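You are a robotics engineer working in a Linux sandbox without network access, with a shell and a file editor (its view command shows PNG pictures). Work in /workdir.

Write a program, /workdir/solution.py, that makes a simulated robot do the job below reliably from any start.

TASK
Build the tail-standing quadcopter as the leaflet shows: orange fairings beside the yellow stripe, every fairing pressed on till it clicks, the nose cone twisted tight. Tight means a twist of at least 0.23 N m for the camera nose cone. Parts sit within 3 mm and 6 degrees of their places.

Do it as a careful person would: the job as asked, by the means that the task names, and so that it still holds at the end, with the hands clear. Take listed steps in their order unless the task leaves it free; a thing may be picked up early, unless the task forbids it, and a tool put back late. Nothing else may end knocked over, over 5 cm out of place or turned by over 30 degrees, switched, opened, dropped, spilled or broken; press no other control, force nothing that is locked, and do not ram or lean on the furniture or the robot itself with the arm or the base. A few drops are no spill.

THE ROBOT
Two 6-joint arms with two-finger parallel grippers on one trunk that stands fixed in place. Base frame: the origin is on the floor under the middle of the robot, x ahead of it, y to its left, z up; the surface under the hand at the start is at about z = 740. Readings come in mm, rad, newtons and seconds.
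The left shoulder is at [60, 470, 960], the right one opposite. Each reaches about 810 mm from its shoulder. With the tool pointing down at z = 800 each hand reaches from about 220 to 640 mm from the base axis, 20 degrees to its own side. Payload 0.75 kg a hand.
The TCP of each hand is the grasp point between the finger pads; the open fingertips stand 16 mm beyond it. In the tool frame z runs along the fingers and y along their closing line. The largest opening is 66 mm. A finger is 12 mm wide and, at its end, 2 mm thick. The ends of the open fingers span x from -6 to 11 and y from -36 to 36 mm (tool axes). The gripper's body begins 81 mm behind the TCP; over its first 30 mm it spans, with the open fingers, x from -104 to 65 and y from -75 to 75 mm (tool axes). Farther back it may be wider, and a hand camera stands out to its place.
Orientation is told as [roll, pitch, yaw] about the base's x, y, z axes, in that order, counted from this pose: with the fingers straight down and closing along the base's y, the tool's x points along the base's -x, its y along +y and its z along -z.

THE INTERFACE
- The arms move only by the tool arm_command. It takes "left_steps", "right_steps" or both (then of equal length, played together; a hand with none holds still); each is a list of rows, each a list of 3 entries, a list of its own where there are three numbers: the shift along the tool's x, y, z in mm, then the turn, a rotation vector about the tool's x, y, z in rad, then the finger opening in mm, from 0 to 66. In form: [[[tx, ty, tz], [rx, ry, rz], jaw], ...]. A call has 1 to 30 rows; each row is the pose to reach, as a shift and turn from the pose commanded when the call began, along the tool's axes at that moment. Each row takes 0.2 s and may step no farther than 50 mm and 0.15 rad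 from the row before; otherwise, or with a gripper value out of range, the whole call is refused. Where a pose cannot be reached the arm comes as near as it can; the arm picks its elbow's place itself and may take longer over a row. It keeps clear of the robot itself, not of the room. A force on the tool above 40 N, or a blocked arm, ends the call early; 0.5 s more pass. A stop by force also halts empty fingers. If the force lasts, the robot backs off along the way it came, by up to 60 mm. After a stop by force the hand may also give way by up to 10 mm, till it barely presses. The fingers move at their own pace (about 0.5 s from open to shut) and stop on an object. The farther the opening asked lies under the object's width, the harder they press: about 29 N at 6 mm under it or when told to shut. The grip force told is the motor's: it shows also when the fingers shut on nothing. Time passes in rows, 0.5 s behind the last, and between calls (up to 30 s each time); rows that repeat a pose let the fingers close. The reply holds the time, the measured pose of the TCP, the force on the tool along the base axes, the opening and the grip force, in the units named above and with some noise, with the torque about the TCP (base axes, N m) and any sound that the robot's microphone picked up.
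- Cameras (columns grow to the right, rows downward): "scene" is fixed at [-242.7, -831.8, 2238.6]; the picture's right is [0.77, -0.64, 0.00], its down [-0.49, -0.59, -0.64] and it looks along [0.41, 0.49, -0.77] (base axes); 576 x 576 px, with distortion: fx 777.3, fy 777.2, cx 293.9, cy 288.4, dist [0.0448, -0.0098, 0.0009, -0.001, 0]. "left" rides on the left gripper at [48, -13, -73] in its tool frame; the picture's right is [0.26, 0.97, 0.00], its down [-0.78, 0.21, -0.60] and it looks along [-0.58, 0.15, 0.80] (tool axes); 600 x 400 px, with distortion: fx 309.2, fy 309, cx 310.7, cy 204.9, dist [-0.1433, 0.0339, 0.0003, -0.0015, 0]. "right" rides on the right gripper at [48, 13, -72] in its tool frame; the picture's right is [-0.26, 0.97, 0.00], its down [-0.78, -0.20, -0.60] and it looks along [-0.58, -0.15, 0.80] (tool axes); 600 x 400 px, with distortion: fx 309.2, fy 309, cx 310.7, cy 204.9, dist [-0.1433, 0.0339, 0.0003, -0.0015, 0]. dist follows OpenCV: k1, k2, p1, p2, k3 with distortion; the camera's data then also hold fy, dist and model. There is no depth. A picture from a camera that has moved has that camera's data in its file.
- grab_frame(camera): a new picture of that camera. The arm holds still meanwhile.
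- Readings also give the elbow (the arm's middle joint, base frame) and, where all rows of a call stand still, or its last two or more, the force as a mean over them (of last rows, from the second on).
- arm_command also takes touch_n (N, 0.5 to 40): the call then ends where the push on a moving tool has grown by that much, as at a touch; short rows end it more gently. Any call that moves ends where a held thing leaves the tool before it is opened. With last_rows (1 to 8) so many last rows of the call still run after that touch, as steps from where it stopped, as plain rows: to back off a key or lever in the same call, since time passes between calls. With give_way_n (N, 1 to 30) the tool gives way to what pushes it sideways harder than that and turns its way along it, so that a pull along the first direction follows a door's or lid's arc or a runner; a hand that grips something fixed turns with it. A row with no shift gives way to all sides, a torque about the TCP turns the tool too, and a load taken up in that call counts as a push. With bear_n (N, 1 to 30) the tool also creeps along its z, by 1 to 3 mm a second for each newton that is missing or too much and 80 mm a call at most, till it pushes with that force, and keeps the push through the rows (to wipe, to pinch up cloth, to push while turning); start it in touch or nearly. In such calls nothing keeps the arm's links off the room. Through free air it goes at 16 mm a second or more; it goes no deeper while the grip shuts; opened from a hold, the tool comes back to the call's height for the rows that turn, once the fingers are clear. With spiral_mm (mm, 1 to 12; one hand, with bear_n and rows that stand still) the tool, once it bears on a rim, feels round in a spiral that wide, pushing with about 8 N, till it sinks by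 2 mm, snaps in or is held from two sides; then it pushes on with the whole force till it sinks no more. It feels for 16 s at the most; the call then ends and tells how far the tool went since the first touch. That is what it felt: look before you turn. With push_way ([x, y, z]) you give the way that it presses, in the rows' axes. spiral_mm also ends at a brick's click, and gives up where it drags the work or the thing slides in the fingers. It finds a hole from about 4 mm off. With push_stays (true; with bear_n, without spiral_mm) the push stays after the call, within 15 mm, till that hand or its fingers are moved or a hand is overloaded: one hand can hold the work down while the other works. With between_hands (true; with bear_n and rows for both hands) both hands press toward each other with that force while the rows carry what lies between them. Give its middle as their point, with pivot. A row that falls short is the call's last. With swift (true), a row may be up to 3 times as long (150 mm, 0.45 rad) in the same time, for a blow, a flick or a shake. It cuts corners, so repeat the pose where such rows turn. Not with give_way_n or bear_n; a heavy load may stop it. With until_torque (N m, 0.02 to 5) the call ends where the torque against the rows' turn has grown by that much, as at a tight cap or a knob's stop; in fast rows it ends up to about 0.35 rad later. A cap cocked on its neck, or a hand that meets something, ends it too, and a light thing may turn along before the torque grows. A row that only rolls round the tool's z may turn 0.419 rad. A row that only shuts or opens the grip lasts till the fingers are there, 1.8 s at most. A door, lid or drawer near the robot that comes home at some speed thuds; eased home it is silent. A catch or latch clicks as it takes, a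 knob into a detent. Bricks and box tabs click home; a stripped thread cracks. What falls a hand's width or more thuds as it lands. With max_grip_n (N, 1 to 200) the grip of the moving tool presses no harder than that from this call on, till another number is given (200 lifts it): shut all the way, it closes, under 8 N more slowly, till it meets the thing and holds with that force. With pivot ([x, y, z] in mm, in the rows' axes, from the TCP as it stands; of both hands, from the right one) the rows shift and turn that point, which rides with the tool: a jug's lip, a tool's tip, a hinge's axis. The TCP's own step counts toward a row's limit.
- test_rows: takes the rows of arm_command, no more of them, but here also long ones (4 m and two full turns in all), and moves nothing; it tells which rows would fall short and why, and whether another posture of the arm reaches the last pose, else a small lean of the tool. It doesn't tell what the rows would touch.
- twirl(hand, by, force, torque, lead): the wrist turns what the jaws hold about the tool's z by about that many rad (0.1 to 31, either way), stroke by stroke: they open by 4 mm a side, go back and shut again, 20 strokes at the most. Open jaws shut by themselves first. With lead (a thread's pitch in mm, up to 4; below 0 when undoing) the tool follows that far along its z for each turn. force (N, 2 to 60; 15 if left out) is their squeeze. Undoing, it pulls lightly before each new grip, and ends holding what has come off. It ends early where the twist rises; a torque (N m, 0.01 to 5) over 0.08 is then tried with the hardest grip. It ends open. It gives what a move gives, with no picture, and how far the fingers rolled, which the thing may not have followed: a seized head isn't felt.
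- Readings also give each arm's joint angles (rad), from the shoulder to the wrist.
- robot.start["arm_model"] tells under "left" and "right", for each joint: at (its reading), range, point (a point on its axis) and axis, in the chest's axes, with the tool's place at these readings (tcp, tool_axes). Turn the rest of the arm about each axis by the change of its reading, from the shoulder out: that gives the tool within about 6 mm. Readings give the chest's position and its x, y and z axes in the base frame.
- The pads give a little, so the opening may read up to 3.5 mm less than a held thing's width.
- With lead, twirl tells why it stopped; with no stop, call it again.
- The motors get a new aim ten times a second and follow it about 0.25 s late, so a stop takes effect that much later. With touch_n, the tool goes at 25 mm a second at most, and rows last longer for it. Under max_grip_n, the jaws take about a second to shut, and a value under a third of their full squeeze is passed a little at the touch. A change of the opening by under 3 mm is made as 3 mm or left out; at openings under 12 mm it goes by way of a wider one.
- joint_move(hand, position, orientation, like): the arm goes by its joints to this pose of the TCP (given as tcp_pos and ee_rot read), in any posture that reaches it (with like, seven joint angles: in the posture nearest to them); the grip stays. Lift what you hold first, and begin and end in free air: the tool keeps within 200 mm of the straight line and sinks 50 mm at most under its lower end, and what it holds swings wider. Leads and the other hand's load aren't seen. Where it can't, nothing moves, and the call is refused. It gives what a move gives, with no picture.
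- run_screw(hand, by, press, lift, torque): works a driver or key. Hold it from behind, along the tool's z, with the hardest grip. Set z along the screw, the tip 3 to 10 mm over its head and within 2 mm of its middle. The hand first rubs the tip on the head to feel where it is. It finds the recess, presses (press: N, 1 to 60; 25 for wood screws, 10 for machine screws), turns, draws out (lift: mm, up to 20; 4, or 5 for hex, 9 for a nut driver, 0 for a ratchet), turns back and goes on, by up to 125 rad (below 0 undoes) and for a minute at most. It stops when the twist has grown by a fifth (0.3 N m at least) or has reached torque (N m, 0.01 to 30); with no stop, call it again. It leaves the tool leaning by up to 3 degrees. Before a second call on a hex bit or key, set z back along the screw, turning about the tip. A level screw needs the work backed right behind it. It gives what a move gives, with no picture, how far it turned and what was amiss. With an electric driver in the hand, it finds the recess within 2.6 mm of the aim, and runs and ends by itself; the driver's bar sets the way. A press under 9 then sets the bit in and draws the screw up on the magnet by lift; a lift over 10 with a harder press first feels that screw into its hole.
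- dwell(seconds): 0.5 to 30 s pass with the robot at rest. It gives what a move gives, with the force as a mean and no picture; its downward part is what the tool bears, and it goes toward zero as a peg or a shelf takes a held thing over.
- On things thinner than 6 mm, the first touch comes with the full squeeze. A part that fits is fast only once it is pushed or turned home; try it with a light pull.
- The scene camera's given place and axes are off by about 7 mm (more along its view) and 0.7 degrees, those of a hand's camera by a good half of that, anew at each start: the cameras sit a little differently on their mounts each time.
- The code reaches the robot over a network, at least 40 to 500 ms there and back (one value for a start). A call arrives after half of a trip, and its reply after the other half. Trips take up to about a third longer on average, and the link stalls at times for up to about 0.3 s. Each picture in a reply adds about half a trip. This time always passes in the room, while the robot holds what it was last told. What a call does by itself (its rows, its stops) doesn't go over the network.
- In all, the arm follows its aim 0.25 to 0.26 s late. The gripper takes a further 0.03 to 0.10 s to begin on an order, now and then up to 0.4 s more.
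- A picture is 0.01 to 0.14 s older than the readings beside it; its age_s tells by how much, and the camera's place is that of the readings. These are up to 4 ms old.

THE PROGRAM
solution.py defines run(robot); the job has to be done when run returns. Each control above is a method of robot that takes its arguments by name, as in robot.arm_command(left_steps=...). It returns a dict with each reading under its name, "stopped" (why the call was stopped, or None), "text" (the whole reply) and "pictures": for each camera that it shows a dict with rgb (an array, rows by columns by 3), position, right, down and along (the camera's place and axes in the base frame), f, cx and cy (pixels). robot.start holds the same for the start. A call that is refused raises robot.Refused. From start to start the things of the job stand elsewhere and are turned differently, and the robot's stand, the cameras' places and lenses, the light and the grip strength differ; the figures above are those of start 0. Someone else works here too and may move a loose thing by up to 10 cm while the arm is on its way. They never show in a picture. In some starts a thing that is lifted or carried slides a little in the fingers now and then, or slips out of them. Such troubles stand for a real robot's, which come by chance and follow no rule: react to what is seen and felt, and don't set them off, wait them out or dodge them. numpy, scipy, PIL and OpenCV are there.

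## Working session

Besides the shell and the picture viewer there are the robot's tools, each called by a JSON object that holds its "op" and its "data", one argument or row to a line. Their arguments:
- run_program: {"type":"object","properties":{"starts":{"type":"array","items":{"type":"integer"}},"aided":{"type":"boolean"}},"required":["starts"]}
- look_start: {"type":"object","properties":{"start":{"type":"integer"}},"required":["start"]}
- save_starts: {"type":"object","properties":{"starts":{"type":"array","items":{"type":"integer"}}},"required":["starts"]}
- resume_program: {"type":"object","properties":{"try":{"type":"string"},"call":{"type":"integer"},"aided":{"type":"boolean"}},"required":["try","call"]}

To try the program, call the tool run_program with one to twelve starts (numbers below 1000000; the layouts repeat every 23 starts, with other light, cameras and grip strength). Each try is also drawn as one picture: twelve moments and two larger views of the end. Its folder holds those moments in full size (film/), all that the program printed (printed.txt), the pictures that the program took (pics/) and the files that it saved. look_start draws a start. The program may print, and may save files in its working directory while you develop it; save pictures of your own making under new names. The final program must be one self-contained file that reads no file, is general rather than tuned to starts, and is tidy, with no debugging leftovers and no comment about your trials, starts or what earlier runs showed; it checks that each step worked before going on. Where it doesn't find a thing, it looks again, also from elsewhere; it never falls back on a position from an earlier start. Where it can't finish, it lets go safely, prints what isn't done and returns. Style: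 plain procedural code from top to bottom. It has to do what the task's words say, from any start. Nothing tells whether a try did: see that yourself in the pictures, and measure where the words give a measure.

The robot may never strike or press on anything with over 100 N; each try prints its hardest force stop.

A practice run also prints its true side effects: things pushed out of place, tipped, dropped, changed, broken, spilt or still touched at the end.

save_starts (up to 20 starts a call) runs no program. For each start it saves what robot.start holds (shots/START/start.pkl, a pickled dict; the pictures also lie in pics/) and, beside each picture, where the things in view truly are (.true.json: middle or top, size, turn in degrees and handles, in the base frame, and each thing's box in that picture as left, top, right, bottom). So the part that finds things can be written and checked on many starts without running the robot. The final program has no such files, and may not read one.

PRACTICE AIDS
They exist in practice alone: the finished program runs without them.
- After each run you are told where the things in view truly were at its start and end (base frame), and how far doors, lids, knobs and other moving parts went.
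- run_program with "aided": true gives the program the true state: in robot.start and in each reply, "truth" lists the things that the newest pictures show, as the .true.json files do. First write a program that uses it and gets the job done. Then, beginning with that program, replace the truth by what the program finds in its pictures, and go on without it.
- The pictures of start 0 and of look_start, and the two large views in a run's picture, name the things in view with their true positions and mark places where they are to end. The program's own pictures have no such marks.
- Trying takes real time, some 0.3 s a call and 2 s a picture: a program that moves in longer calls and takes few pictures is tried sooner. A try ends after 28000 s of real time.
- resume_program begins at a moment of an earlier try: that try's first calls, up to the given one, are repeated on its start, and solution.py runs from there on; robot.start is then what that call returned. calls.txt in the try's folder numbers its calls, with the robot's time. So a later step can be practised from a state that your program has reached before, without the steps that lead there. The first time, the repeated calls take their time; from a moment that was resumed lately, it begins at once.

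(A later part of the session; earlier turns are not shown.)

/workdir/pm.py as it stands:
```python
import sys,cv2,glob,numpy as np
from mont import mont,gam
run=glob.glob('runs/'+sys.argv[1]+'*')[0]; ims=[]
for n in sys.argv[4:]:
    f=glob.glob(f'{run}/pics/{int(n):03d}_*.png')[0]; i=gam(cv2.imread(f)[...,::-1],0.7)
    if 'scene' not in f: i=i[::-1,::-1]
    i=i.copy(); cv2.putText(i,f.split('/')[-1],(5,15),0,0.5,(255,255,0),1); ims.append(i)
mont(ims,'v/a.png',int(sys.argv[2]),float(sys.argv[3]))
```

View /workdir/runs/062_start272/film.png

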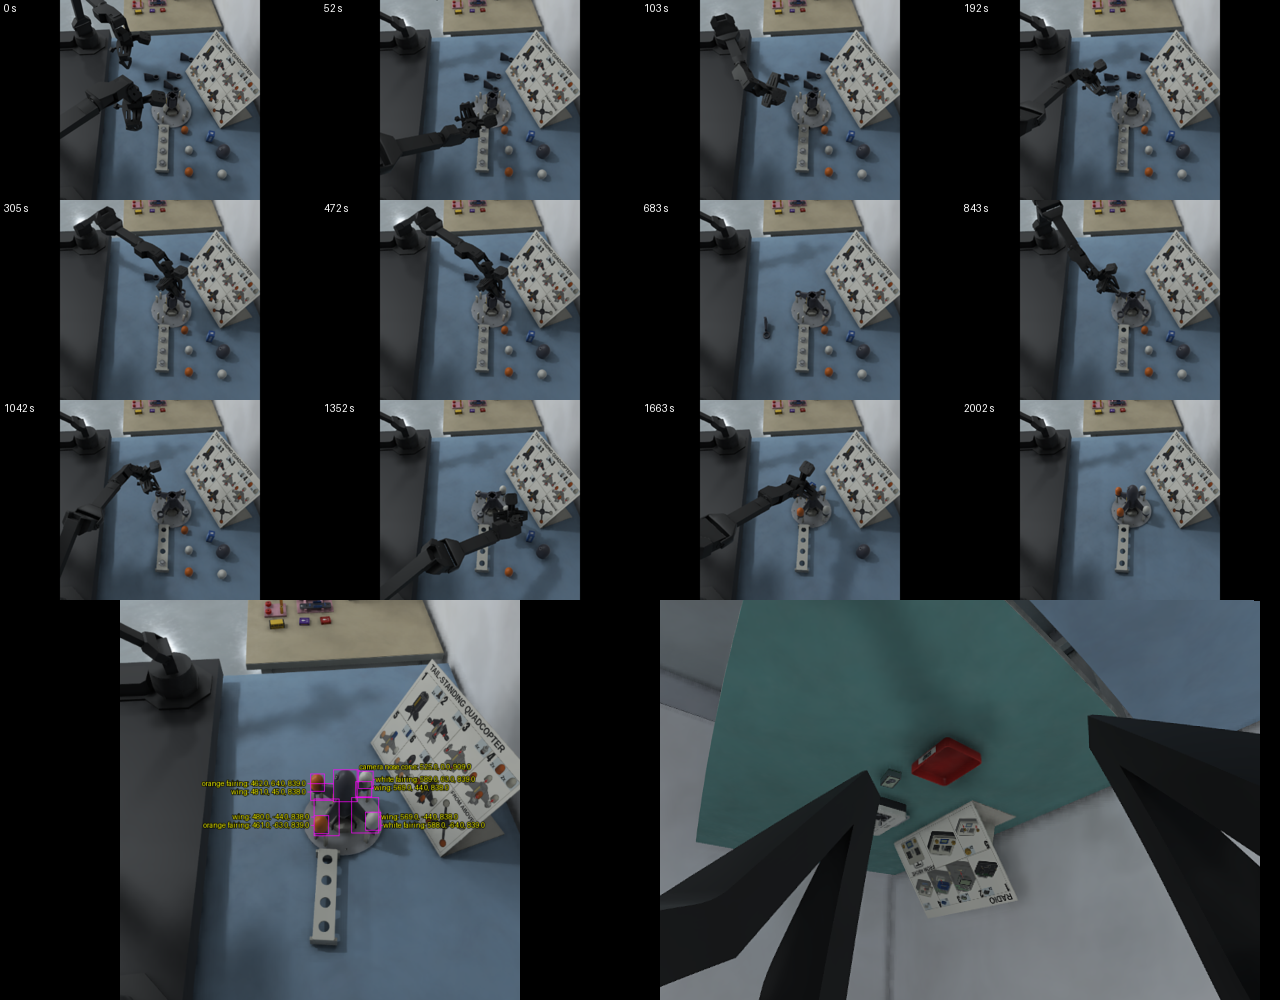

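{"op": "run_program", "data": {
  "starts": [290,337,292,293,294,295,296,297,298,299]
}}

```text
start 290: the program ran to its end; ended at 1172 s after 601 calls; force stops 0; side effects: none; picture: runs/064_start290/film.png
truly, at the start (base frame, mm): wing middle [561.0, 143.0, 772.0], turned -37.0 degrees; wing motor middle [350.0, -181.0, 771.0], turned 16.0 degrees; wing middle [533.0, 235.0, 772.0], turned 3.0 degrees; wing motor middle [364.0, -233.0, 771.0], turned 16.0 degrees; wing middle [586.0, 304.0, 772.0], turned 1.0 degrees; wing motor middle [379.0, -285.0, 771.0], turned 16.0 degrees; wing middle [464.0, 321.0, 772.0], turned 32.0 degrees; wing motor middle [393.0, -337.0, 771.0], turned 16.0 degrees; blue battery middle [697.0, -188.0, 777.0], turned -61.0 degrees; white fairing middle [590.0, -225.0, 761.0], turned 7.0 degrees; white fairing middle [485.0, -330.0, 761.0], turned -18.0 degrees; orange fairing middle [525.0, -182.0, 761.0], turned 4.0 degrees; orange fairing middle [571.0, -326.0, 761.0], turned -30.0 degrees; camera nose cone middle [664.0, -285.0, 778.0], turned -120.0 degrees; motor stand middle [371.0, -259.0, 759.0], turned -74.0 degrees; striped fuselage middle [525.0, 0.0, 812.0], turned -90.0 degrees
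truly, at the end (base frame, mm): wing middle [481.0, -44.0, 838.0], turned -135.0 degrees; wing motor middle [589.0, 63.0, 811.0], turned -23.0 degrees; wing middle [569.0, -44.0, 838.0], turned -45.0 degrees; wing middle [570.0, 44.0, 838.0], turned 44.0 degrees; wing middle [482.0, 45.0, 838.0], turned 134.0 degrees; white fairing middle [589.0, 63.0, 839.0], turned 150.0 degrees; white fairing middle [589.0, -63.0, 839.0], turned -39.0 degrees; orange fairing middle [461.0, -63.0, 839.0], turned 94.0 degrees; orange fairing middle [463.0, 65.0, 839.0], turned -134.0 degrees; camera nose cone middle [525.0, 0.0, 909.0], turned -90.0 degrees
The quadcopter is built.

start 337: the program ran to its end; ended at 1925 s after 865 calls; force stops 0; side effects: none; picture: runs/064_start337/film.png
truly, at the start (base frame, mm): wing middle [435.0, 144.0, 772.0], turned 25.0 degrees; wing motor middle [336.0, -192.0, 771.0], turned 38.0 degrees; wing middle [479.0, 215.0, 772.0], turned 5.0 degrees; wing motor middle [369.0, -235.0, 771.0], turned 38.0 degrees; wing middle [434.0, 296.0, 772.0], turned -32.0 degrees; wing motor middle [401.0, -277.0, 771.0], turned 38.0 degrees; wing middle [463.0, 405.0, 772.0], turned -15.0 degrees; wing motor middle [434.0, -320.0, 771.0], turned 38.0 degrees; blue battery middle [638.0, -175.0, 777.0], turned -69.0 degrees; white fairing middle [654.0, -122.0, 761.0], turned 3.0 degrees; white fairing middle [639.0, -361.0, 761.0], turned 34.0 degrees; orange fairing middle [637.0, -53.0, 761.0], turned -34.0 degrees; orange fairing middle [573.0, -223.0, 761.0], turned 16.0 degrees; camera nose cone middle [688.0, -260.0, 778.0], turned -57.0 degrees; striped fuselage middle [525.0, 0.0, 812.0], turned -90.0 degrees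; motor stand middle [385.0, -256.0, 759.0], turned -52.0 degrees
truly, at the end (base frame, mm): wing middle [570.0, 44.0, 838.0], turned 45.0 degrees; wing middle [570.0, -44.0, 838.0], turned -44.0 degrees; wing middle [481.0, -44.0, 838.0], turned -135.0 degrees; wing middle [481.0, 44.0, 838.0], turned 136.0 degrees; white fairing middle [590.0, -63.0, 839.0], turned -83.0 degrees; white fairing middle [589.0, 63.0, 839.0], turned 92.0 degrees; orange fairing middle [461.0, 63.0, 839.0], turned 177.0 degrees; orange fairing middle [462.0, -64.0, 839.0], turned -13.0 degrees; camera nose cone middle [525.0, 0.0, 909.0], turned -91.0 degrees; motor stand middle [383.0, -256.0, 759.0], turned -52.0 degrees
The quadcopter is built.

start 292: the program ran to its end; ended at 1438 s after 755 calls; force stops 0; side effects: none; picture: runs/064_start292/film.png
truly, at the start (base frame, mm): wing middle [420.0, 103.0, 772.0], turned -12.0 degrees; wing motor middle [428.0, -108.0, 771.0], turned 17.0 degrees; wing middle [552.0, 138.0, 772.0], turned -2.0 degrees; wing motor middle [443.0, -160.0, 771.0], turned 17.0 degrees; wing middle [503.0, 277.0, 772.0], turned -18.0 degrees; wing motor middle [459.0, -212.0, 771.0], turned 17.0 degrees; wing middle [498.0, 412.0, 772.0], turned -24.0 degrees; wing motor middle [475.0, -263.0, 771.0], turned 17.0 degrees; blue battery middle [638.0, -130.0, 777.0], turned -70.0 degrees; white fairing middle [650.0, -237.0, 761.0], turned 8.0 degrees; white fairing middle [579.0, -232.0, 761.0], turned -38.0 degrees; orange fairing middle [577.0, -146.0, 761.0], turned -3.0 degrees; orange fairing middle [587.0, -302.0, 761.0], turned 1.0 degrees; camera nose cone middle [753.0, -171.0, 778.0], turned -65.0 degrees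; striped fuselage middle [525.0, 0.0, 812.0], turned -90.0 degrees; motor stand middle [451.0, -186.0, 759.0], turned -73.0 degrees
truly, at the end (base frame, mm): wing middle [569.0, -44.0, 838.0], turned -45.0 degrees; wing motor middle [588.0, 64.0, 811.0], turned -37.0 degrees; wing middle [569.0, 44.0, 838.0], turned 45.0 degrees; wing middle [481.0, -44.0, 838.0], turned -135.0 degrees; wing middle [481.0, 44.0, 838.0], turned 135.0 degrees; white fairing middle [588.0, -64.0, 839.0], turned 115.0 degrees; white fairing middle [588.0, 64.0, 839.0], turned -8.0 degrees; orange fairing middle [462.0, 64.0, 839.0], turned -104.0 degrees; orange fairing middle [461.0, -63.0, 839.0], turned 0.0 degrees; camera nose cone middle [525.0, 0.0, 909.0], turned -93.0 degrees
The quadcopter is built.

start 293: the program ran to its end; ended at 1395 s after 667 calls; force stops 0; side effects: none; picture: runs/064_start293/film.png
truly, at the start (base frame, mm): wing middle [490.0, 37.0, 772.0], turned 20.0 degrees; wing motor middle [385.0, -225.0, 771.0], turned 15.0 degrees; wing middle [528.0, 130.0, 772.0], turned -6.0 degrees; wing motor middle [399.0, -277.0, 771.0], turned 15.0 degrees; wing middle [420.0, 188.0, 772.0], turned -33.0 degrees; wing motor middle [413.0, -329.0, 771.0], turned 15.0 degrees; wing middle [472.0, 291.0, 772.0], turned -5.0 degrees; wing motor middle [427.0, -381.0, 771.0], turned 15.0 degrees; blue battery middle [666.0, -274.0, 777.0], turned -57.0 degrees; white fairing middle [660.0, -210.0, 761.0], turned -25.0 degrees; white fairing middle [635.0, -376.0, 761.0], turned 29.0 degrees; orange fairing middle [600.0, -277.0, 761.0], turned -23.0 degrees; orange fairing middle [529.0, -429.0, 761.0], turned 18.0 degrees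; camera nose cone middle [756.0, -320.0, 778.0], turned -62.0 degrees; motor stand middle [406.0, -303.0, 759.0], turned -75.0 degrees; striped fuselage middle [525.0, -100.0, 812.0], turned -90.0 degrees
truly, at the end (base frame, mm): wing middle [569.0, -56.0, 838.0], turned 45.0 degrees; wing motor middle [589.0, -36.0, 811.0], turned -32.0 degrees; wing middle [569.0, -144.0, 838.0], turned -45.0 degrees; wing middle [481.0, -145.0, 838.0], turned -134.0 degrees; wing middle [480.0, -56.0, 838.0], turned 135.0 degrees; white fairing middle [589.0, -37.0, 839.0], turned 140.0 degrees; white fairing middle [588.0, -164.0, 839.0], turned 62.0 degrees; orange fairing middle [462.0, -164.0, 839.0], turned -10.0 degrees; orange fairing middle [461.0, -37.0, 839.0], turned -49.0 degrees; camera nose cone middle [525.0, -100.0, 909.0], turned -90.0 degrees
The quadcopter is built.

start 294: the program ran to its end; ended at 1270 s after 581 calls; force stops 0; side effects: none; picture: runs/064_start294/film.png
truly, at the start (base frame, mm): wing middle [569.0, 132.0, 772.0], turned -36.0 degrees; wing motor middle [421.0, -115.0, 771.0], turned 25.0 degrees; wing middle [457.0, 219.0, 772.0], turned -16.0 degrees; wing motor middle [445.0, -163.0, 771.0], turned 25.0 degrees; wing middle [569.0, 292.0, 772.0], turned 17.0 degrees; wing motor middle [468.0, -212.0, 771.0], turned 25.0 degrees; wing middle [474.0, 384.0, 772.0], turned -2.0 degrees; wing motor middle [491.0, -261.0, 771.0], turned 25.0 degrees; blue battery middle [651.0, -208.0, 777.0], turned -18.0 degrees; white fairing middle [570.0, -242.0, 761.0], turned 14.0 degrees; white fairing middle [682.0, -346.0, 761.0], turned -31.0 degrees; orange fairing middle [617.0, -142.0, 761.0],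 turned -4.0 degrees; orange fairing middle [605.0, -318.0, 761.0], turned 22.0 degrees; camera nose cone middle [763.0, -230.0, 778.0], turned -97.0 degrees; motor stand middle [456.0, -188.0, 759.0], turned -65.0 degrees; striped fuselage middle [525.0, 0.0, 812.0], turned -90.0 degrees
truly, at the end (base frame, mm): wing middle [480.0, -44.0, 838.0], turned -135.0 degrees; wing motor middle [589.0, 63.0, 811.0], turned -19.0 degrees; wing middle [481.0, 45.0, 838.0], turned 135.0 degrees; wing middle [569.0, -44.0, 838.0], turned -46.0 degrees; wing middle [570.0, 44.0, 838.0], turned 45.0 degrees; white fairing middle [589.0, 64.0, 839.0], turned 59.0 degrees; white fairing middle [588.0, -64.0, 839.0], turned 5.0 degrees; orange fairing middle [461.0, -63.0, 839.0], turned 22.0 degrees; orange fairing middle [462.0, 64.0, 839.0], turned -79.0 degrees; camera nose cone middle [525.0, 0.0, 909.0], turned -91.0 degrees
The quadcopter is built.

start 295: the program ran to its end; ended at 1079 s after 545 calls; force stops 0; side effects: none; picture: runs/064_start295/film.png
truly, at the start (base frame, mm): wing middle [540.0, 142.0, 772.0], turned -24.0 degrees; wing motor middle [472.0, -132.0, 771.0], turned -7.0 degrees; wing middle [432.0, 229.0, 772.0], turned 12.0 degrees; wing motor middle [465.0, -186.0, 771.0], turned -7.0 degrees; wing middle [567.0, 230.0, 772.0], turned 8.0 degrees; wing motor middle [458.0, -239.0, 771.0], turned -7.0 degrees; wing middle [667.0, 369.0, 772.0], turned -7.0 degrees; wing motor middle [451.0, -293.0, 771.0], turned -7.0 degrees; blue battery middle [690.0, -186.0, 777.0], turned -17.0 degrees; white fairing middle [581.0, -235.0, 761.0], turned 30.0 degrees; white fairing middle [707.0, -354.0, 761.0], turned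 -6.0 degrees; orange fairing middle [577.0, -131.0, 761.0], turned 2.0 degrees; orange fairing middle [565.0, -333.0, 761.0], turned 27.0 degrees; camera nose cone middle [736.0, -257.0, 778.0], turned -90.0 degrees; striped fuselage middle [525.0, 0.0, 812.0], turned -90.0 degrees; scrap tray middle [545.0, -980.0, 752.0], turned -90.0 degrees
truly, at the end (base frame, mm): wing middle [569.0, 45.0, 838.0], turned 44.0 degrees; wing motor middle [589.0, -62.0, 811.0], turned 81.0 degrees; wing middle [481.0, 45.0, 838.0], turned 134.0 degrees; wing motor middle [462.0, 65.0, 811.0], turned 4.0 degrees; wing middle [570.0, -43.0, 838.0], turned -44.0 degrees; wing middle [481.0, -43.0, 838.0], turned -136.0 degrees; wing motor middle [589.0, 64.0, 811.0], turned -3.0 degrees; blue battery middle [690.0, -186.0, 777.0], turned -17.0 degrees; white fairing middle [589.0, 64.0, 839.0], turned -151.0 degrees; white fairing middle [590.0, -62.0, 839.0], turned 23.0 degrees; orange fairing middle [462.0, 65.0, 839.0], turned -79.0 degrees; orange fairing middle [461.0, -63.0, 839.0], turned -10.0 degrees; camera nose cone middle [736.0, -257.0, 778.0], turned -90.0 degrees
Not done: battery in bay 0; cone in nose 0; nose cone twisted tight

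start 296: the program ran to its end; ended at 1465 s after 775 calls; force stops 0; side effects: none; picture: runs/064_start296/film.png
truly, at the start (base frame, mm): wing middle [506.0, 167.0, 772.0], turned 8.0 degrees; wing motor middle [415.0, -210.0, 771.0], turned 25.0 degrees; wing middle [619.0, 226.0, 772.0], turned -20.0 degrees; wing motor middle [438.0, -259.0, 771.0], turned 25.0 degrees; wing middle [475.0, 289.0, 772.0], turned -19.0 degrees; wing motor middle [461.0, -308.0, 771.0], turned 25.0 degrees; wing middle [496.0, 381.0, 772.0], turned 21.0 degrees; wing motor middle [484.0, -357.0, 771.0], turned 25.0 degrees; blue battery middle [674.0, -79.0, 777.0], turned -40.0 degrees; white fairing middle [659.0, -170.0, 761.0], turned -1.0 degrees; white fairing middle [629.0, -400.0, 761.0], turned -4.0 degrees; orange fairing middle [471.0, -129.0, 761.0], turned 0.0 degrees; orange fairing middle [591.0, -194.0, 761.0], turned -11.0 degrees; camera nose cone middle [682.0, -240.0, 778.0], turned -76.0 degrees; striped fuselage middle [525.0, 0.0, 812.0], turned -90.0 degrees; motor stand middle [449.0, -284.0, 759.0], turned -65.0 degrees
truly, at the end (base frame, mm): wing middle [569.0, -44.0, 838.0], turned -45.0 degrees; wing middle [480.0, -44.0, 838.0], turned -135.0 degrees; wing middle [481.0, 45.0, 838.0], turned 134.0 degrees; wing motor middle [461.0, -63.0, 811.0], turned 113.0 degrees; wing middle [569.0, 44.0, 838.0], turned 45.0 degrees; wing motor middle [588.0, 64.0, 811.0], turned 48.0 degrees; white fairing middle [588.0, -64.0, 839.0], turned 79.0 degrees; white fairing middle [588.0, 64.0, 839.0], turned 45.0 degrees; orange fairing middle [461.0, -63.0, 839.0], turned -33.0 degrees; orange fairing middle [462.0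, 65.0, 839.0], turned -94.0 degrees; camera nose cone middle [525.0, 0.0, 909.0], turned -90.0 degrees
The quadcopter is built.

start 297: the program ran to its end; ended at 696 s after 296 calls; force stops 0; side effects: none; picture: runs/064_start297/film.png
truly, at the start (base frame, mm): wing middle [426.0, 155.0, 772.0], turned -8.0 degrees; wing motor middle [461.0, -124.0, 771.0], turned -32.0 degrees; wing middle [586.0, 194.0, 772.0], turned 8.0 degrees; wing motor middle [433.0, -169.0, 771.0], turned -32.0 degrees; wing middle [455.0, 233.0, 772.0], turned 17.0 degrees; wing motor middle [404.0, -215.0, 771.0], turned -32.0 degrees; wing middle [438.0, 386.0, 772.0], turned 36.0 degrees; wing motor middle [376.0, -261.0, 771.0], turned -32.0 degrees; blue battery middle [692.0, -82.0, 777.0], turned -24.0 degrees; white fairing middle [538.0, -230.0, 761.0], turned -11.0 degrees; white fairing middle [553.0, -390.0, 761.0], turned 6.0 degrees; orange fairing middle [565.0, -163.0, 761.0], turned 23.0 degrees; orange fairing middle [477.0, -346.0, 761.0], turned 4.0 degrees; camera nose cone middle [661.0, -254.0, 778.0], turned -75.0 degrees; striped fuselage middle [525.0, 0.0, 812.0], turned -90.0 degrees; motor stand middle [419.0, -192.0, 759.0], turned -122.0 degrees
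truly, at the end (base frame, mm): wing middle [570.0, -44.0, 838.0], turned -43.0 degrees; wing motor middle [461.0, -124.0, 771.0], turned -32.0 degrees; wing middle [217.0, 206.0, 753.0], turned 14.0 degrees; wing motor middle [433.0, -169.0, 771.0], turned -32.0 degrees; wing middle [481.0, 44.0, 838.0], turned 135.0 degrees; wing motor middle [404.0, -215.0, 771.0], turned -32.0 degrees; wing middle [569.0, 44.0, 838.0], turned 45.0 degrees; wing motor middle [376.0, -261.0, 771.0], turned -32.0 degrees; blue battery middle [692.0, -82.0, 777.0], turned -24.0 degrees; white fairing middle [538.0, -230.0, 761.0], turned -11.0 degrees; white fairing middle [553.0, -390.0, 761.0], turned 6.0 degrees; orange fairing middle [477.0, -346.0, 761.0], turned 4.0 degrees; camera nose cone middle [661.0, -254.0, 778.0], turned -75.0 degrees
Not done: wing in slot 2; motor in ring 0; motor in ring 3; motor in ring 1; motor in ring 2; white in cap 0; white in cap 3; orange in cap 1; orange in cap 2; battery in bay 0; cone in nose 0; nose cone twisted tight

start 298: the program ran to its end; ended at 1514 s after 675 calls; force stops 0; side effects: none; picture: runs/064_start298/film.png
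truly, at the start (base frame, mm): wing middle [516.0, 128.0, 772.0], turned 10.0 degrees; wing motor middle [480.0, -168.0, 771.0], turned -24.0 degrees; wing middle [462.0, 221.0, 772.0], turned -4.0 degrees; wing motor middle [459.0, -217.0, 771.0], turned -24.0 degrees; wing middle [462.0, 293.0, 772.0], turned -11.0 degrees; wing motor middle [437.0, -267.0, 771.0], turned -24.0 degrees; wing middle [511.0, 413.0, 772.0], turned 7.0 degrees; wing motor middle [416.0, -316.0, 771.0], turned -24.0 degrees; blue battery middle [709.0, -87.0, 777.0], turned -46.0 degrees; white fairing middle [630.0, -125.0, 761.0], turned 9.0 degrees; white fairing middle [652.0, -379.0, 761.0], turned 24.0 degrees; orange fairing middle [603.0, -207.0, 761.0], turned 9.0 degrees; orange fairing middle [631.0, -306.0, 761.0], turned -28.0 degrees; camera nose cone middle [747.0, -232.0, 778.0], turned -112.0 degrees; striped fuselage middle [525.0, 0.0, 812.0], turned -90.0 degrees; scrap tray middle [545.0, -980.0, 752.0], turned -90.0 degrees
truly, at the end (base frame, mm): wing middle [481.0, -44.0, 838.0], turned -135.0 degrees; wing motor middle [589.0, 63.0, 811.0], turned -168.0 degrees; wing middle [569.0, -44.0, 838.0], turned -45.0 degrees; wing middle [481.0, 44.0, 838.0], turned 135.0 degrees; wing middle [569.0, 44.0, 838.0], turned 44.0 degrees; white fairing middle [589.0, -63.0, 839.0], turned 34.0 degrees; white fairing middle [589.0, 63.0, 839.0], turned -158.0 degrees; orange fairing middle [462.0, -64.0, 839.0], turned 77.0 degrees; orange fairing middle [461.0, 63.0, 839.0], turned -118.0 degrees; camera nose cone middle [525.0, 0.0, 909.0], turned -90.0 degrees
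The quadcopter is built.

start 299: the program ran to its end; ended at 1416 s after 658 calls; force stops 0; side effects: none; picture: runs/064_start299/film.png
truly, at the start (base frame, mm): wing middle [564.0, 131.0, 772.0], turned 19.0 degrees; wing motor middle [451.0, -175.0, 771.0], turned -38.0 degrees; wing middle [473.0, 229.0, 772.0], turned -7.0 degrees; wing motor middle [418.0, -218.0, 771.0], turned -38.0 degrees; wing middle [404.0, 320.0, 772.0], turned -17.0 degrees; wing motor middle [385.0, -260.0, 771.0], turned -38.0 degrees; wing middle [532.0, 406.0, 772.0], turned -8.0 degrees; wing motor middle [352.0, -303.0, 771.0], turned -38.0 degrees; blue battery middle [682.0, -196.0, 777.0], turned -67.0 degrees; white fairing middle [612.0, -233.0, 761.0], turned 1.0 degrees; white fairing middle [625.0, -387.0, 761.0], turned -30.0 degrees; orange fairing middle [551.0, -174.0, 761.0], turned 14.0 degrees; orange fairing middle [546.0, -271.0, 761.0], turned 6.0 degrees; camera nose cone middle [686.0, -299.0, 778.0], turned -77.0 degrees; striped fuselage middle [525.0, 0.0, 812.0], turned -90.0 degrees; scrap tray middle [545.0, -980.0, 752.0], turned -90.0 degrees
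truly, at the end (base frame, mm): wing middle [481.0, -44.0, 838.0], turned -135.0 degrees; wing motor middle [588.0, 64.0, 811.0], turned -73.0 degrees; wing middle [569.0, -44.0, 838.0], turned -45.0 degrees; wing middle [569.0, 44.0, 838.0], turned 45.0 degrees; wing middle [481.0, 45.0, 838.0], turned 134.0 degrees; white fairing middle [589.0, 64.0, 839.0], turned 48.0 degrees; white fairing middle [589.0, -63.0, 839.0], turned -14.0 degrees; orange fairing middle [462.0, -64.0, 839.0], turned 51.0 degrees; orange fairing middle [462.0, 64.0, 839.0], turned -102.0 degrees; camera nose cone middle [525.0, 0.0, 909.0], turned -88.0 degrees
The quadcopter is built.
```

```bash
cd /workdir; for r in 295 297; do ls runs/064_start$r/pics | grep png | sed 's/.png//' | sort -n | tr '\n' ' ' | sed 's/_right/r/g; s/_left/l/g; s/_scene/s/g'; echo; echo; done; L=$(ls runs/064_start295/pics | grep png | sed 's/_.*//' | sort -n | tail -30 | tr '\n' ' '); python3 pm.py 064_start295 6 0.5 $L; cp v/a.png v/b.png; L=$(ls runs/064_start297/pics | grep png | sed 's/_.*//' | sort -n | tail -60 | head -36 | tr '\n' ' '); python3 pm.py 064_start297 6 0.5 $L
```

```text
000l 000r 000s 006s 010r 013r 016r 019r 021r 024r 026r 029r 031r 034r 036r 040l 043l 046l 050l 052l 055l 059l 062l 064l 066l 069l 071l 074l 085l 087l 095l 101r 104r 106r 115r 117r 127r 133r 138l 140l 142l 148l 150l 160l 169l 178l 183l 188r 192l 195l 200l 202l 211l 221l 223l 225l 230l 234l 241l 245r 247r 254r 256r 264r 274r 276r 278r 283r 285r 293r 298r 303l 305l 311l 314l 323l 327l 331l 335r 337r 342r 344r 356r 361r 363r 365r 370r 373r 385r 390r 392r 397r 399r 401r 407r 409r 415r 421r 423r 425r 430r 433r 441r 444l 446l 453l 455l 463l 473l 476r 478r 484r 486r 492r 501r 503r 505r 510r 514r 520r 530r 532r 534r 539r 542r 549r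 558r 567r 569r 571r 574r 578r 581r 584r 587r 589r 592r 595r 

000l 000r 000s 006s 009r 012r 015r 018r 020r 023r 026r 029r 031r 034r 036r 041l 044l 047l 050l 052l 055l 057l 060l 062l 065l 067l 070l 072l 081l 083l 091l 095r 097r 103l 105l 112l 114l 122l 126r 128r 134r 136r 145r 151r 154l 157l 159l 167l 169l 177l 183l 190l 193r 198l 200l 205l 208l 217l 227l 229l 231s 233l 235l 238r 242l 245r 248l 252r 255l 258r 261l 264l 267r 269r 272l 275r 279l 281l 284r 286r 289l 293r 296l 299r 303l 306r 309l 312r 316l 318l 321r 323r 326l 329r 333l 335l 338r 340r 
```

View /workdir/v/b.png

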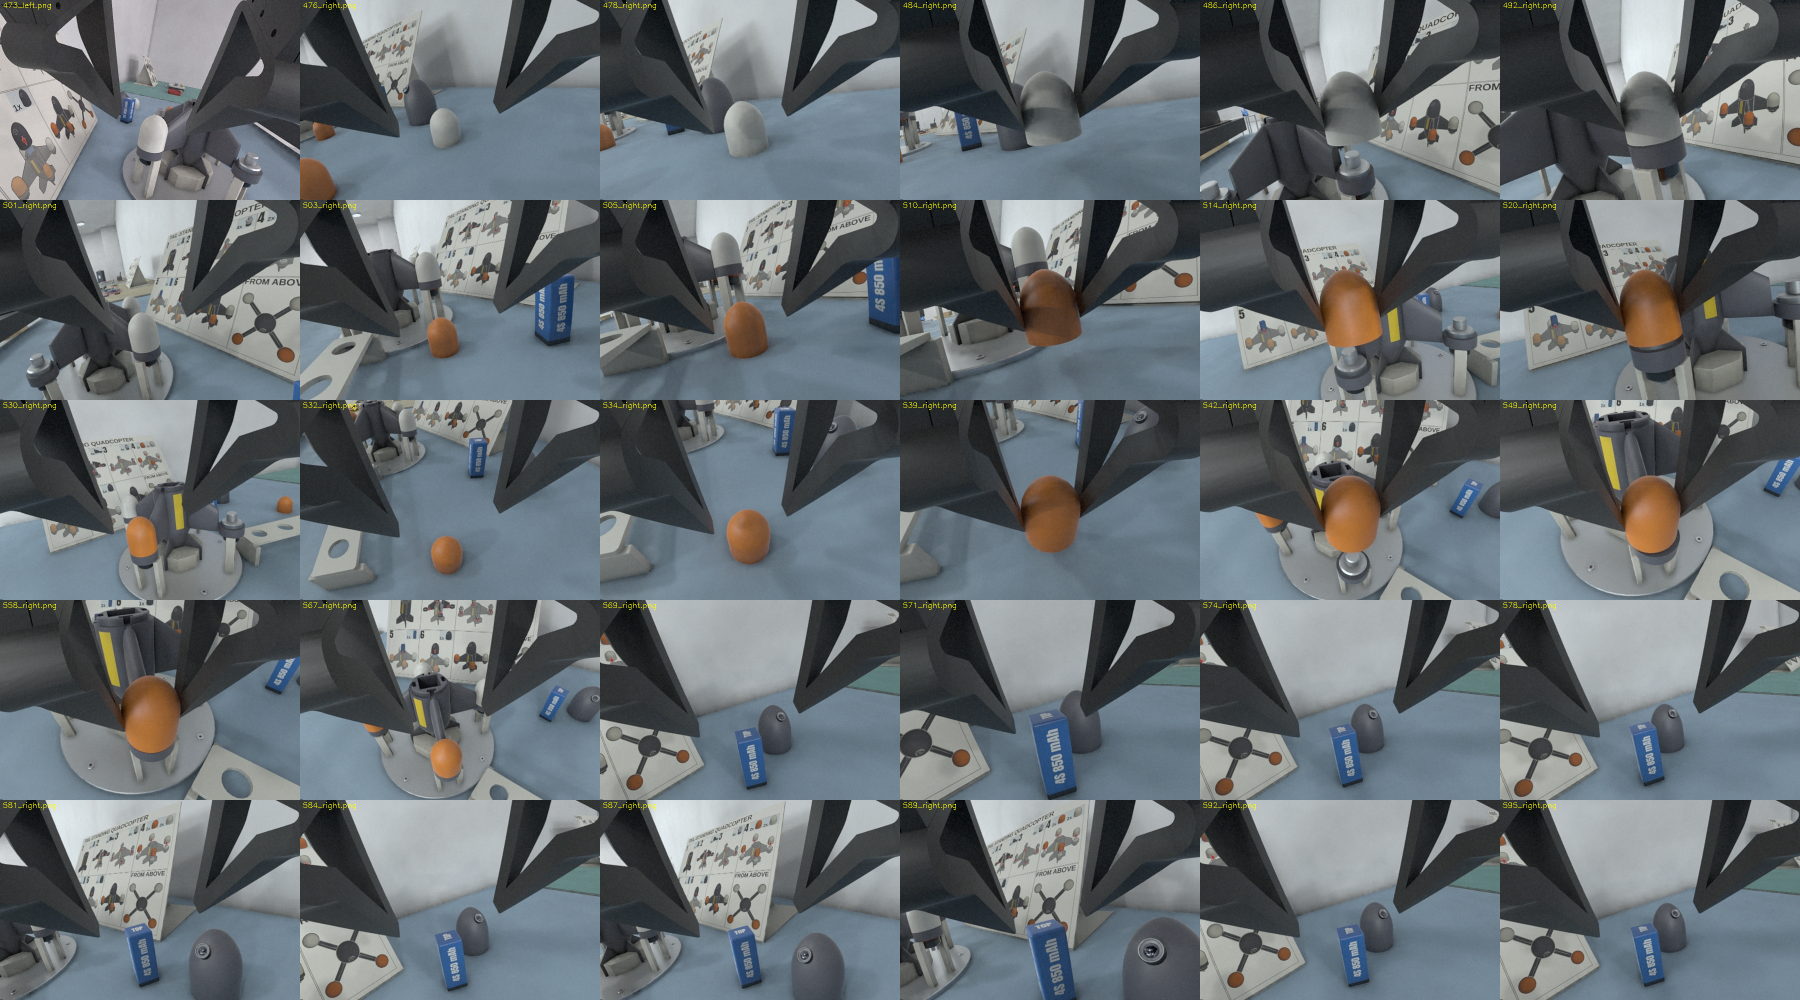

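View /workdir/v/a.png

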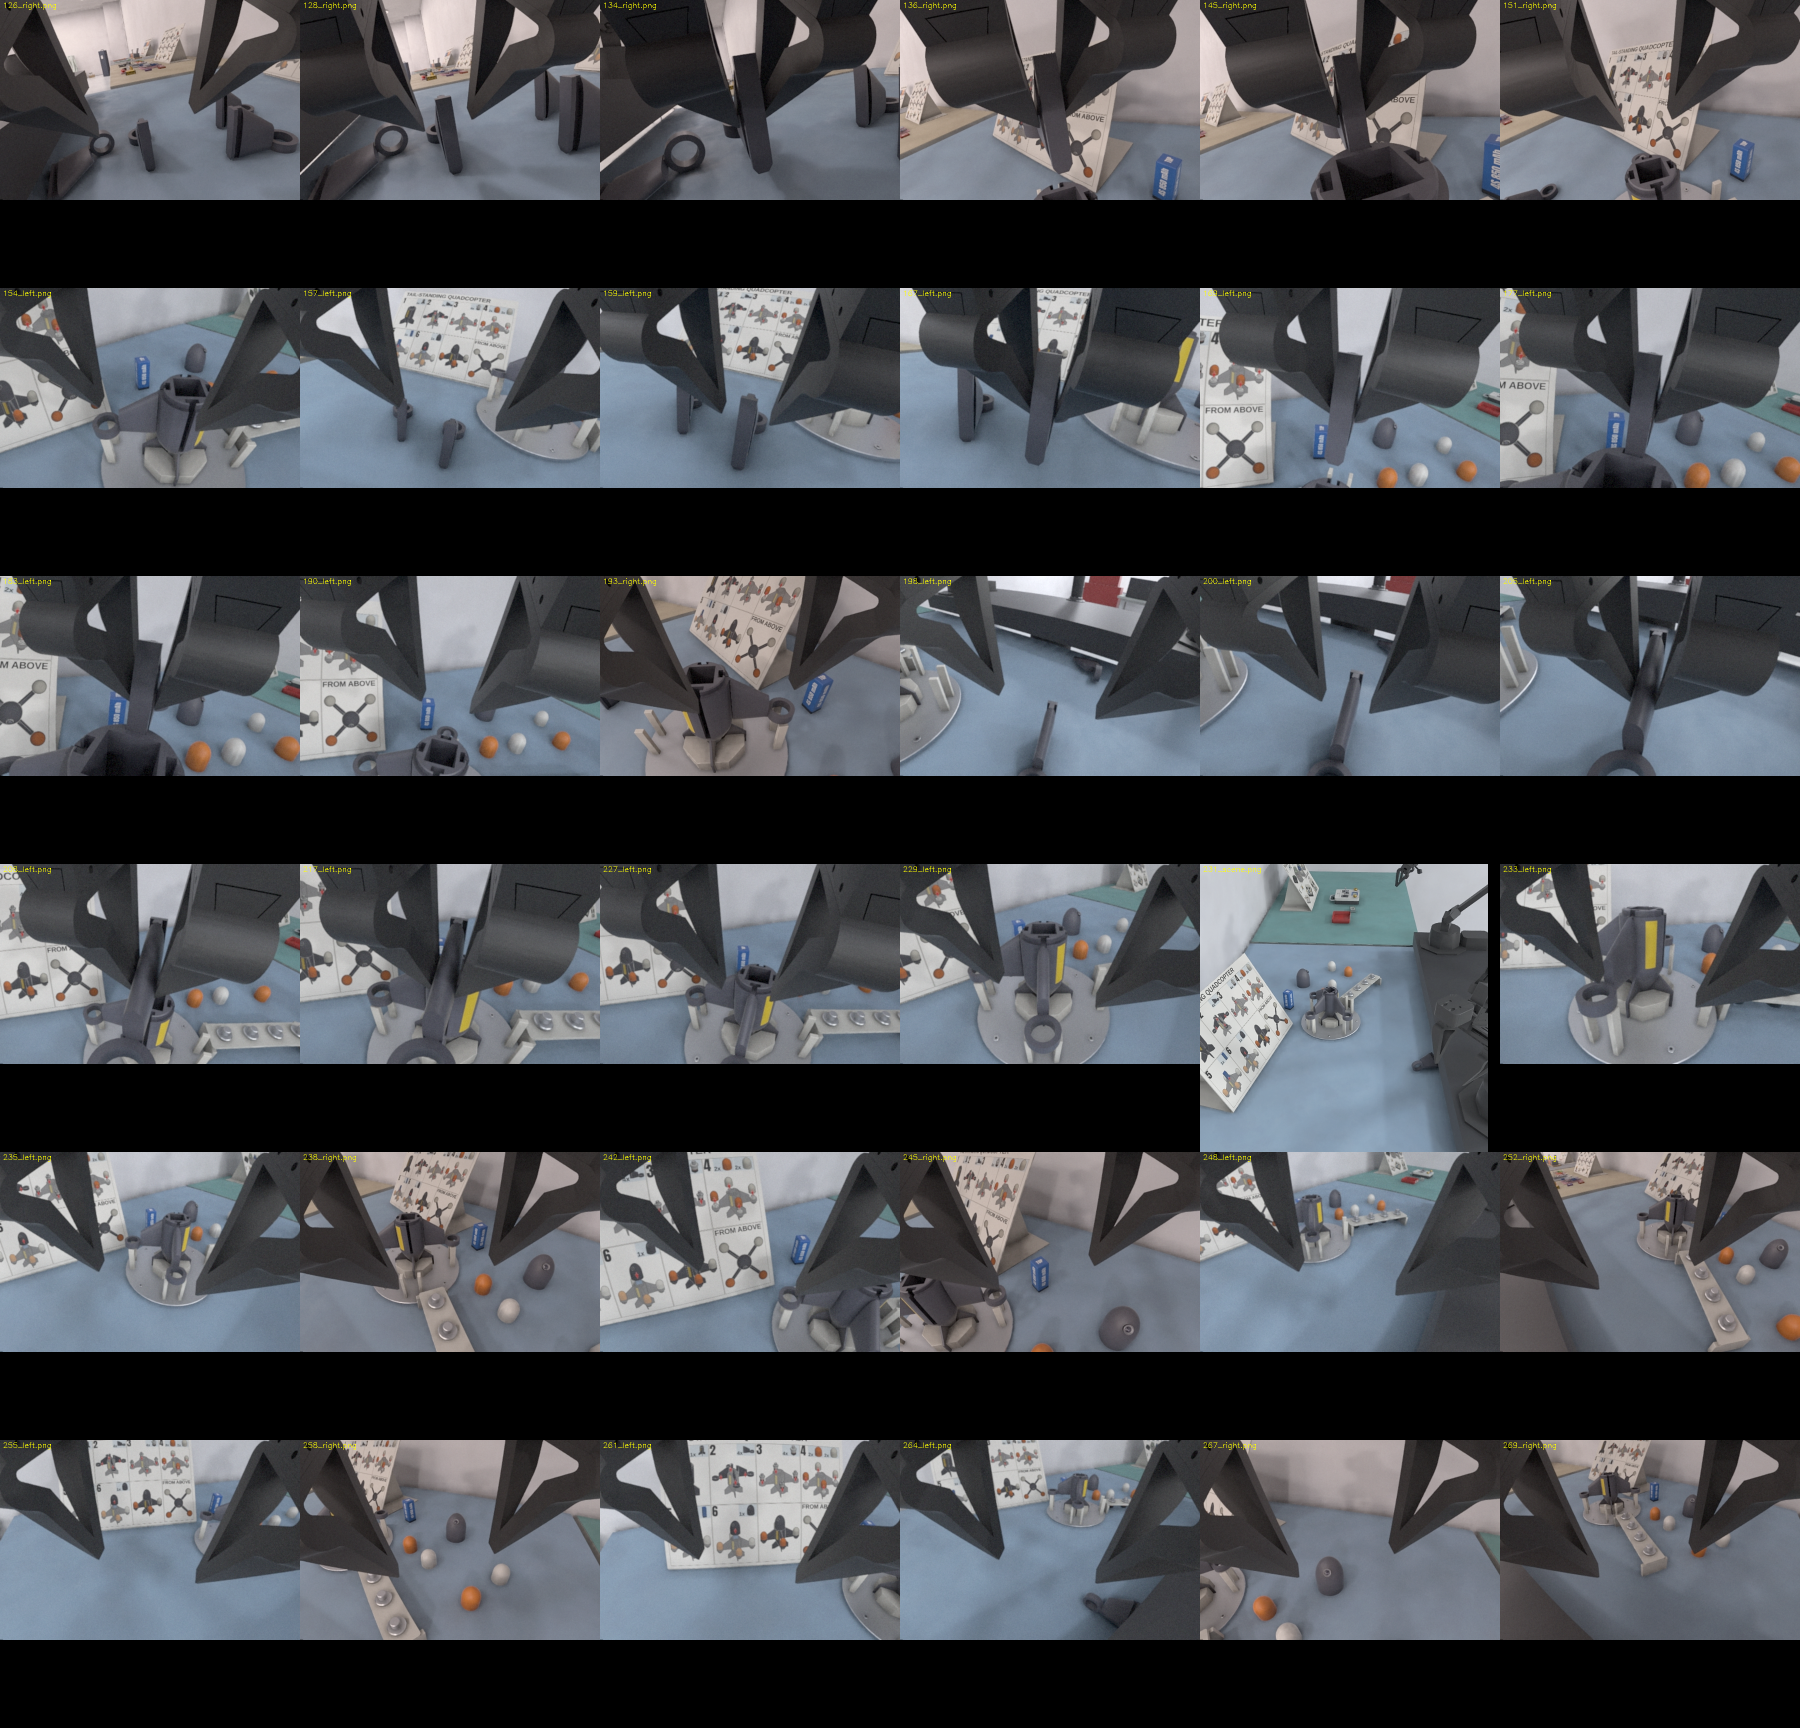

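```bash
cd /workdir; ls; wc -l src/*.py; cmp solution.py final_062.py
```

```text
__pycache__
bt.py
c1.py
calib.py
conef.pkl
cones.pkl
cr.py
crop.py
dev.py
dv.py
ed.py
edit1.py
edit10.py
edit11.py
edit12.py
edit13.py
edit14.py
edit15.py
edit16.py
edit17.py
edit18.py
edit19.py
edit2.py
edit20.py
edit3.py
edit4.py
edit5.py
edit6.py
edit7.py
edit8.py
edit9.py
fin.py
final_049.py
final_059.py
final_062.py
fitdims.py
g1.py
g2.py
g3.py
g4.py
h1.pkl
h1.py
h2.pkl
h3_0.pkl
h3_1.pkl
h4_0.pkl
h4_1.pkl
h5_0.pkl
h5_1.pkl
h6_0.pkl
h6_1.pkl
h7_0.pkl
h7_1.pkl
h8_0.pkl
h8_1.pkl
jig.pkl
jig2.pkl
jl.py
jq.py
k1.pkl
k1.py
k1.txt
k2.py
k3.py
k4.py
k5.pkl
k5.py
k6.py
lint.py
m1.py
m2.py
m3.py
m4.py
m5.py
m6.py
m7.py
masks0.pkl
mc0.pkl
mc0.txt
mc1.pkl
mc1.txt
mem.py
memlog.txt
mk.sh
mont.py
nt.sh
o1.txt
o2.txt
ov.py
p1.py
p1a.txt
p1all.txt
p1b.txt
p2.py
p3.py
p4.py
p5.py
p6.py
p7.py
pics
pm.py
q1.py
q10.py
q11.py
q12.py
q13.py
q14.py
q15.py
q16.py
q17.py
q18.py
q19.py
q2.py
q20.py
q21.py
q22.py
q23.py
q24.py
q25.py
q26.py
q27.py
q28.py
q29.py
q3.py
q30.py
q31.py
q32.py
q4.py
q5.py
q6.py
q7.py
q8.py
q9.py
r1.py
r2.py
r3.py
r4.py
r5.pkl
r5.py
runs
s1.py
s2.py
s3.py
s4.py
s5.py
shots
sl.py
solution.py
src
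src_025
src_026
src_034
src_036
src_043
src_045
src_048
src_059
src_061
src_062
start0
t1.py
t2.py
t3.py
t30.py
t31.py
t4.py
t40.py
t41.py
t42.py
t43.py
t44.py
t45.py
t46.py
t47.py
t48.py
t49.py
t5.py
t50.py
t51.py
t52.py
t53.py
t54.py
t55.py
t56.py
t57.py
t58.py
t6.py
t60.py
t61.py
t62.py
t63.py
t64.py
t65.py
t66.py
t67.py
t68.py
t69.py
t7.py
t70.py
t71.py
t72.py
t73.py
t74.py
t75.py
t76.py
t77.py
t78.py
t79.py
t7b.py
t80.py
t81.py
t82.py
t_ed.py
tr.py
v
v1.py
v2.py
v3.py
v4.py
v5.py
w1.py
w2.py
   267 src/arm.py
    84 src/arm0.py
    97 src/calib.py
    74 src/dbg.py
    13 src/e1.py
    21 src/e10.py
    30 src/e11.py
    28 src/e12.py
    29 src/e13.py
    27 src/e14.py
    21 src/e15.py
    43 src/e16.py
    18 src/e17.py
    20 src/e18.py
    25 src/e19.py
    40 src/e2.py
    39 src/e20.py
     5 src/e21.py
     9 src/e22.py
     8 src/e23.py
    36 src/e3.py
    18 src/e30.py
    39 src/e31.py
    36 src/e32.py
     9 src/e4.py
    36 src/e40.py
    38 src/e41.py
     8 src/e42.py
    21 src/e44.py
     6 src/e47.py
    12 src/e52.py
    32 src/e53.py
    11 src/e54.py
    54 src/e8.py
    52 src/e9.py
   310 src/find.py
    11 src/full.py
    73 src/hand.py
    14 src/head.py
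   132 src/parts.py
   381 src/plan.py
   616 src/task.py
   365 src/vision.py
   381 src/watch.py
    37 src/x_base.py
    41 src/x_exp.py
    56 src/x_kin.py
  3723 total
```

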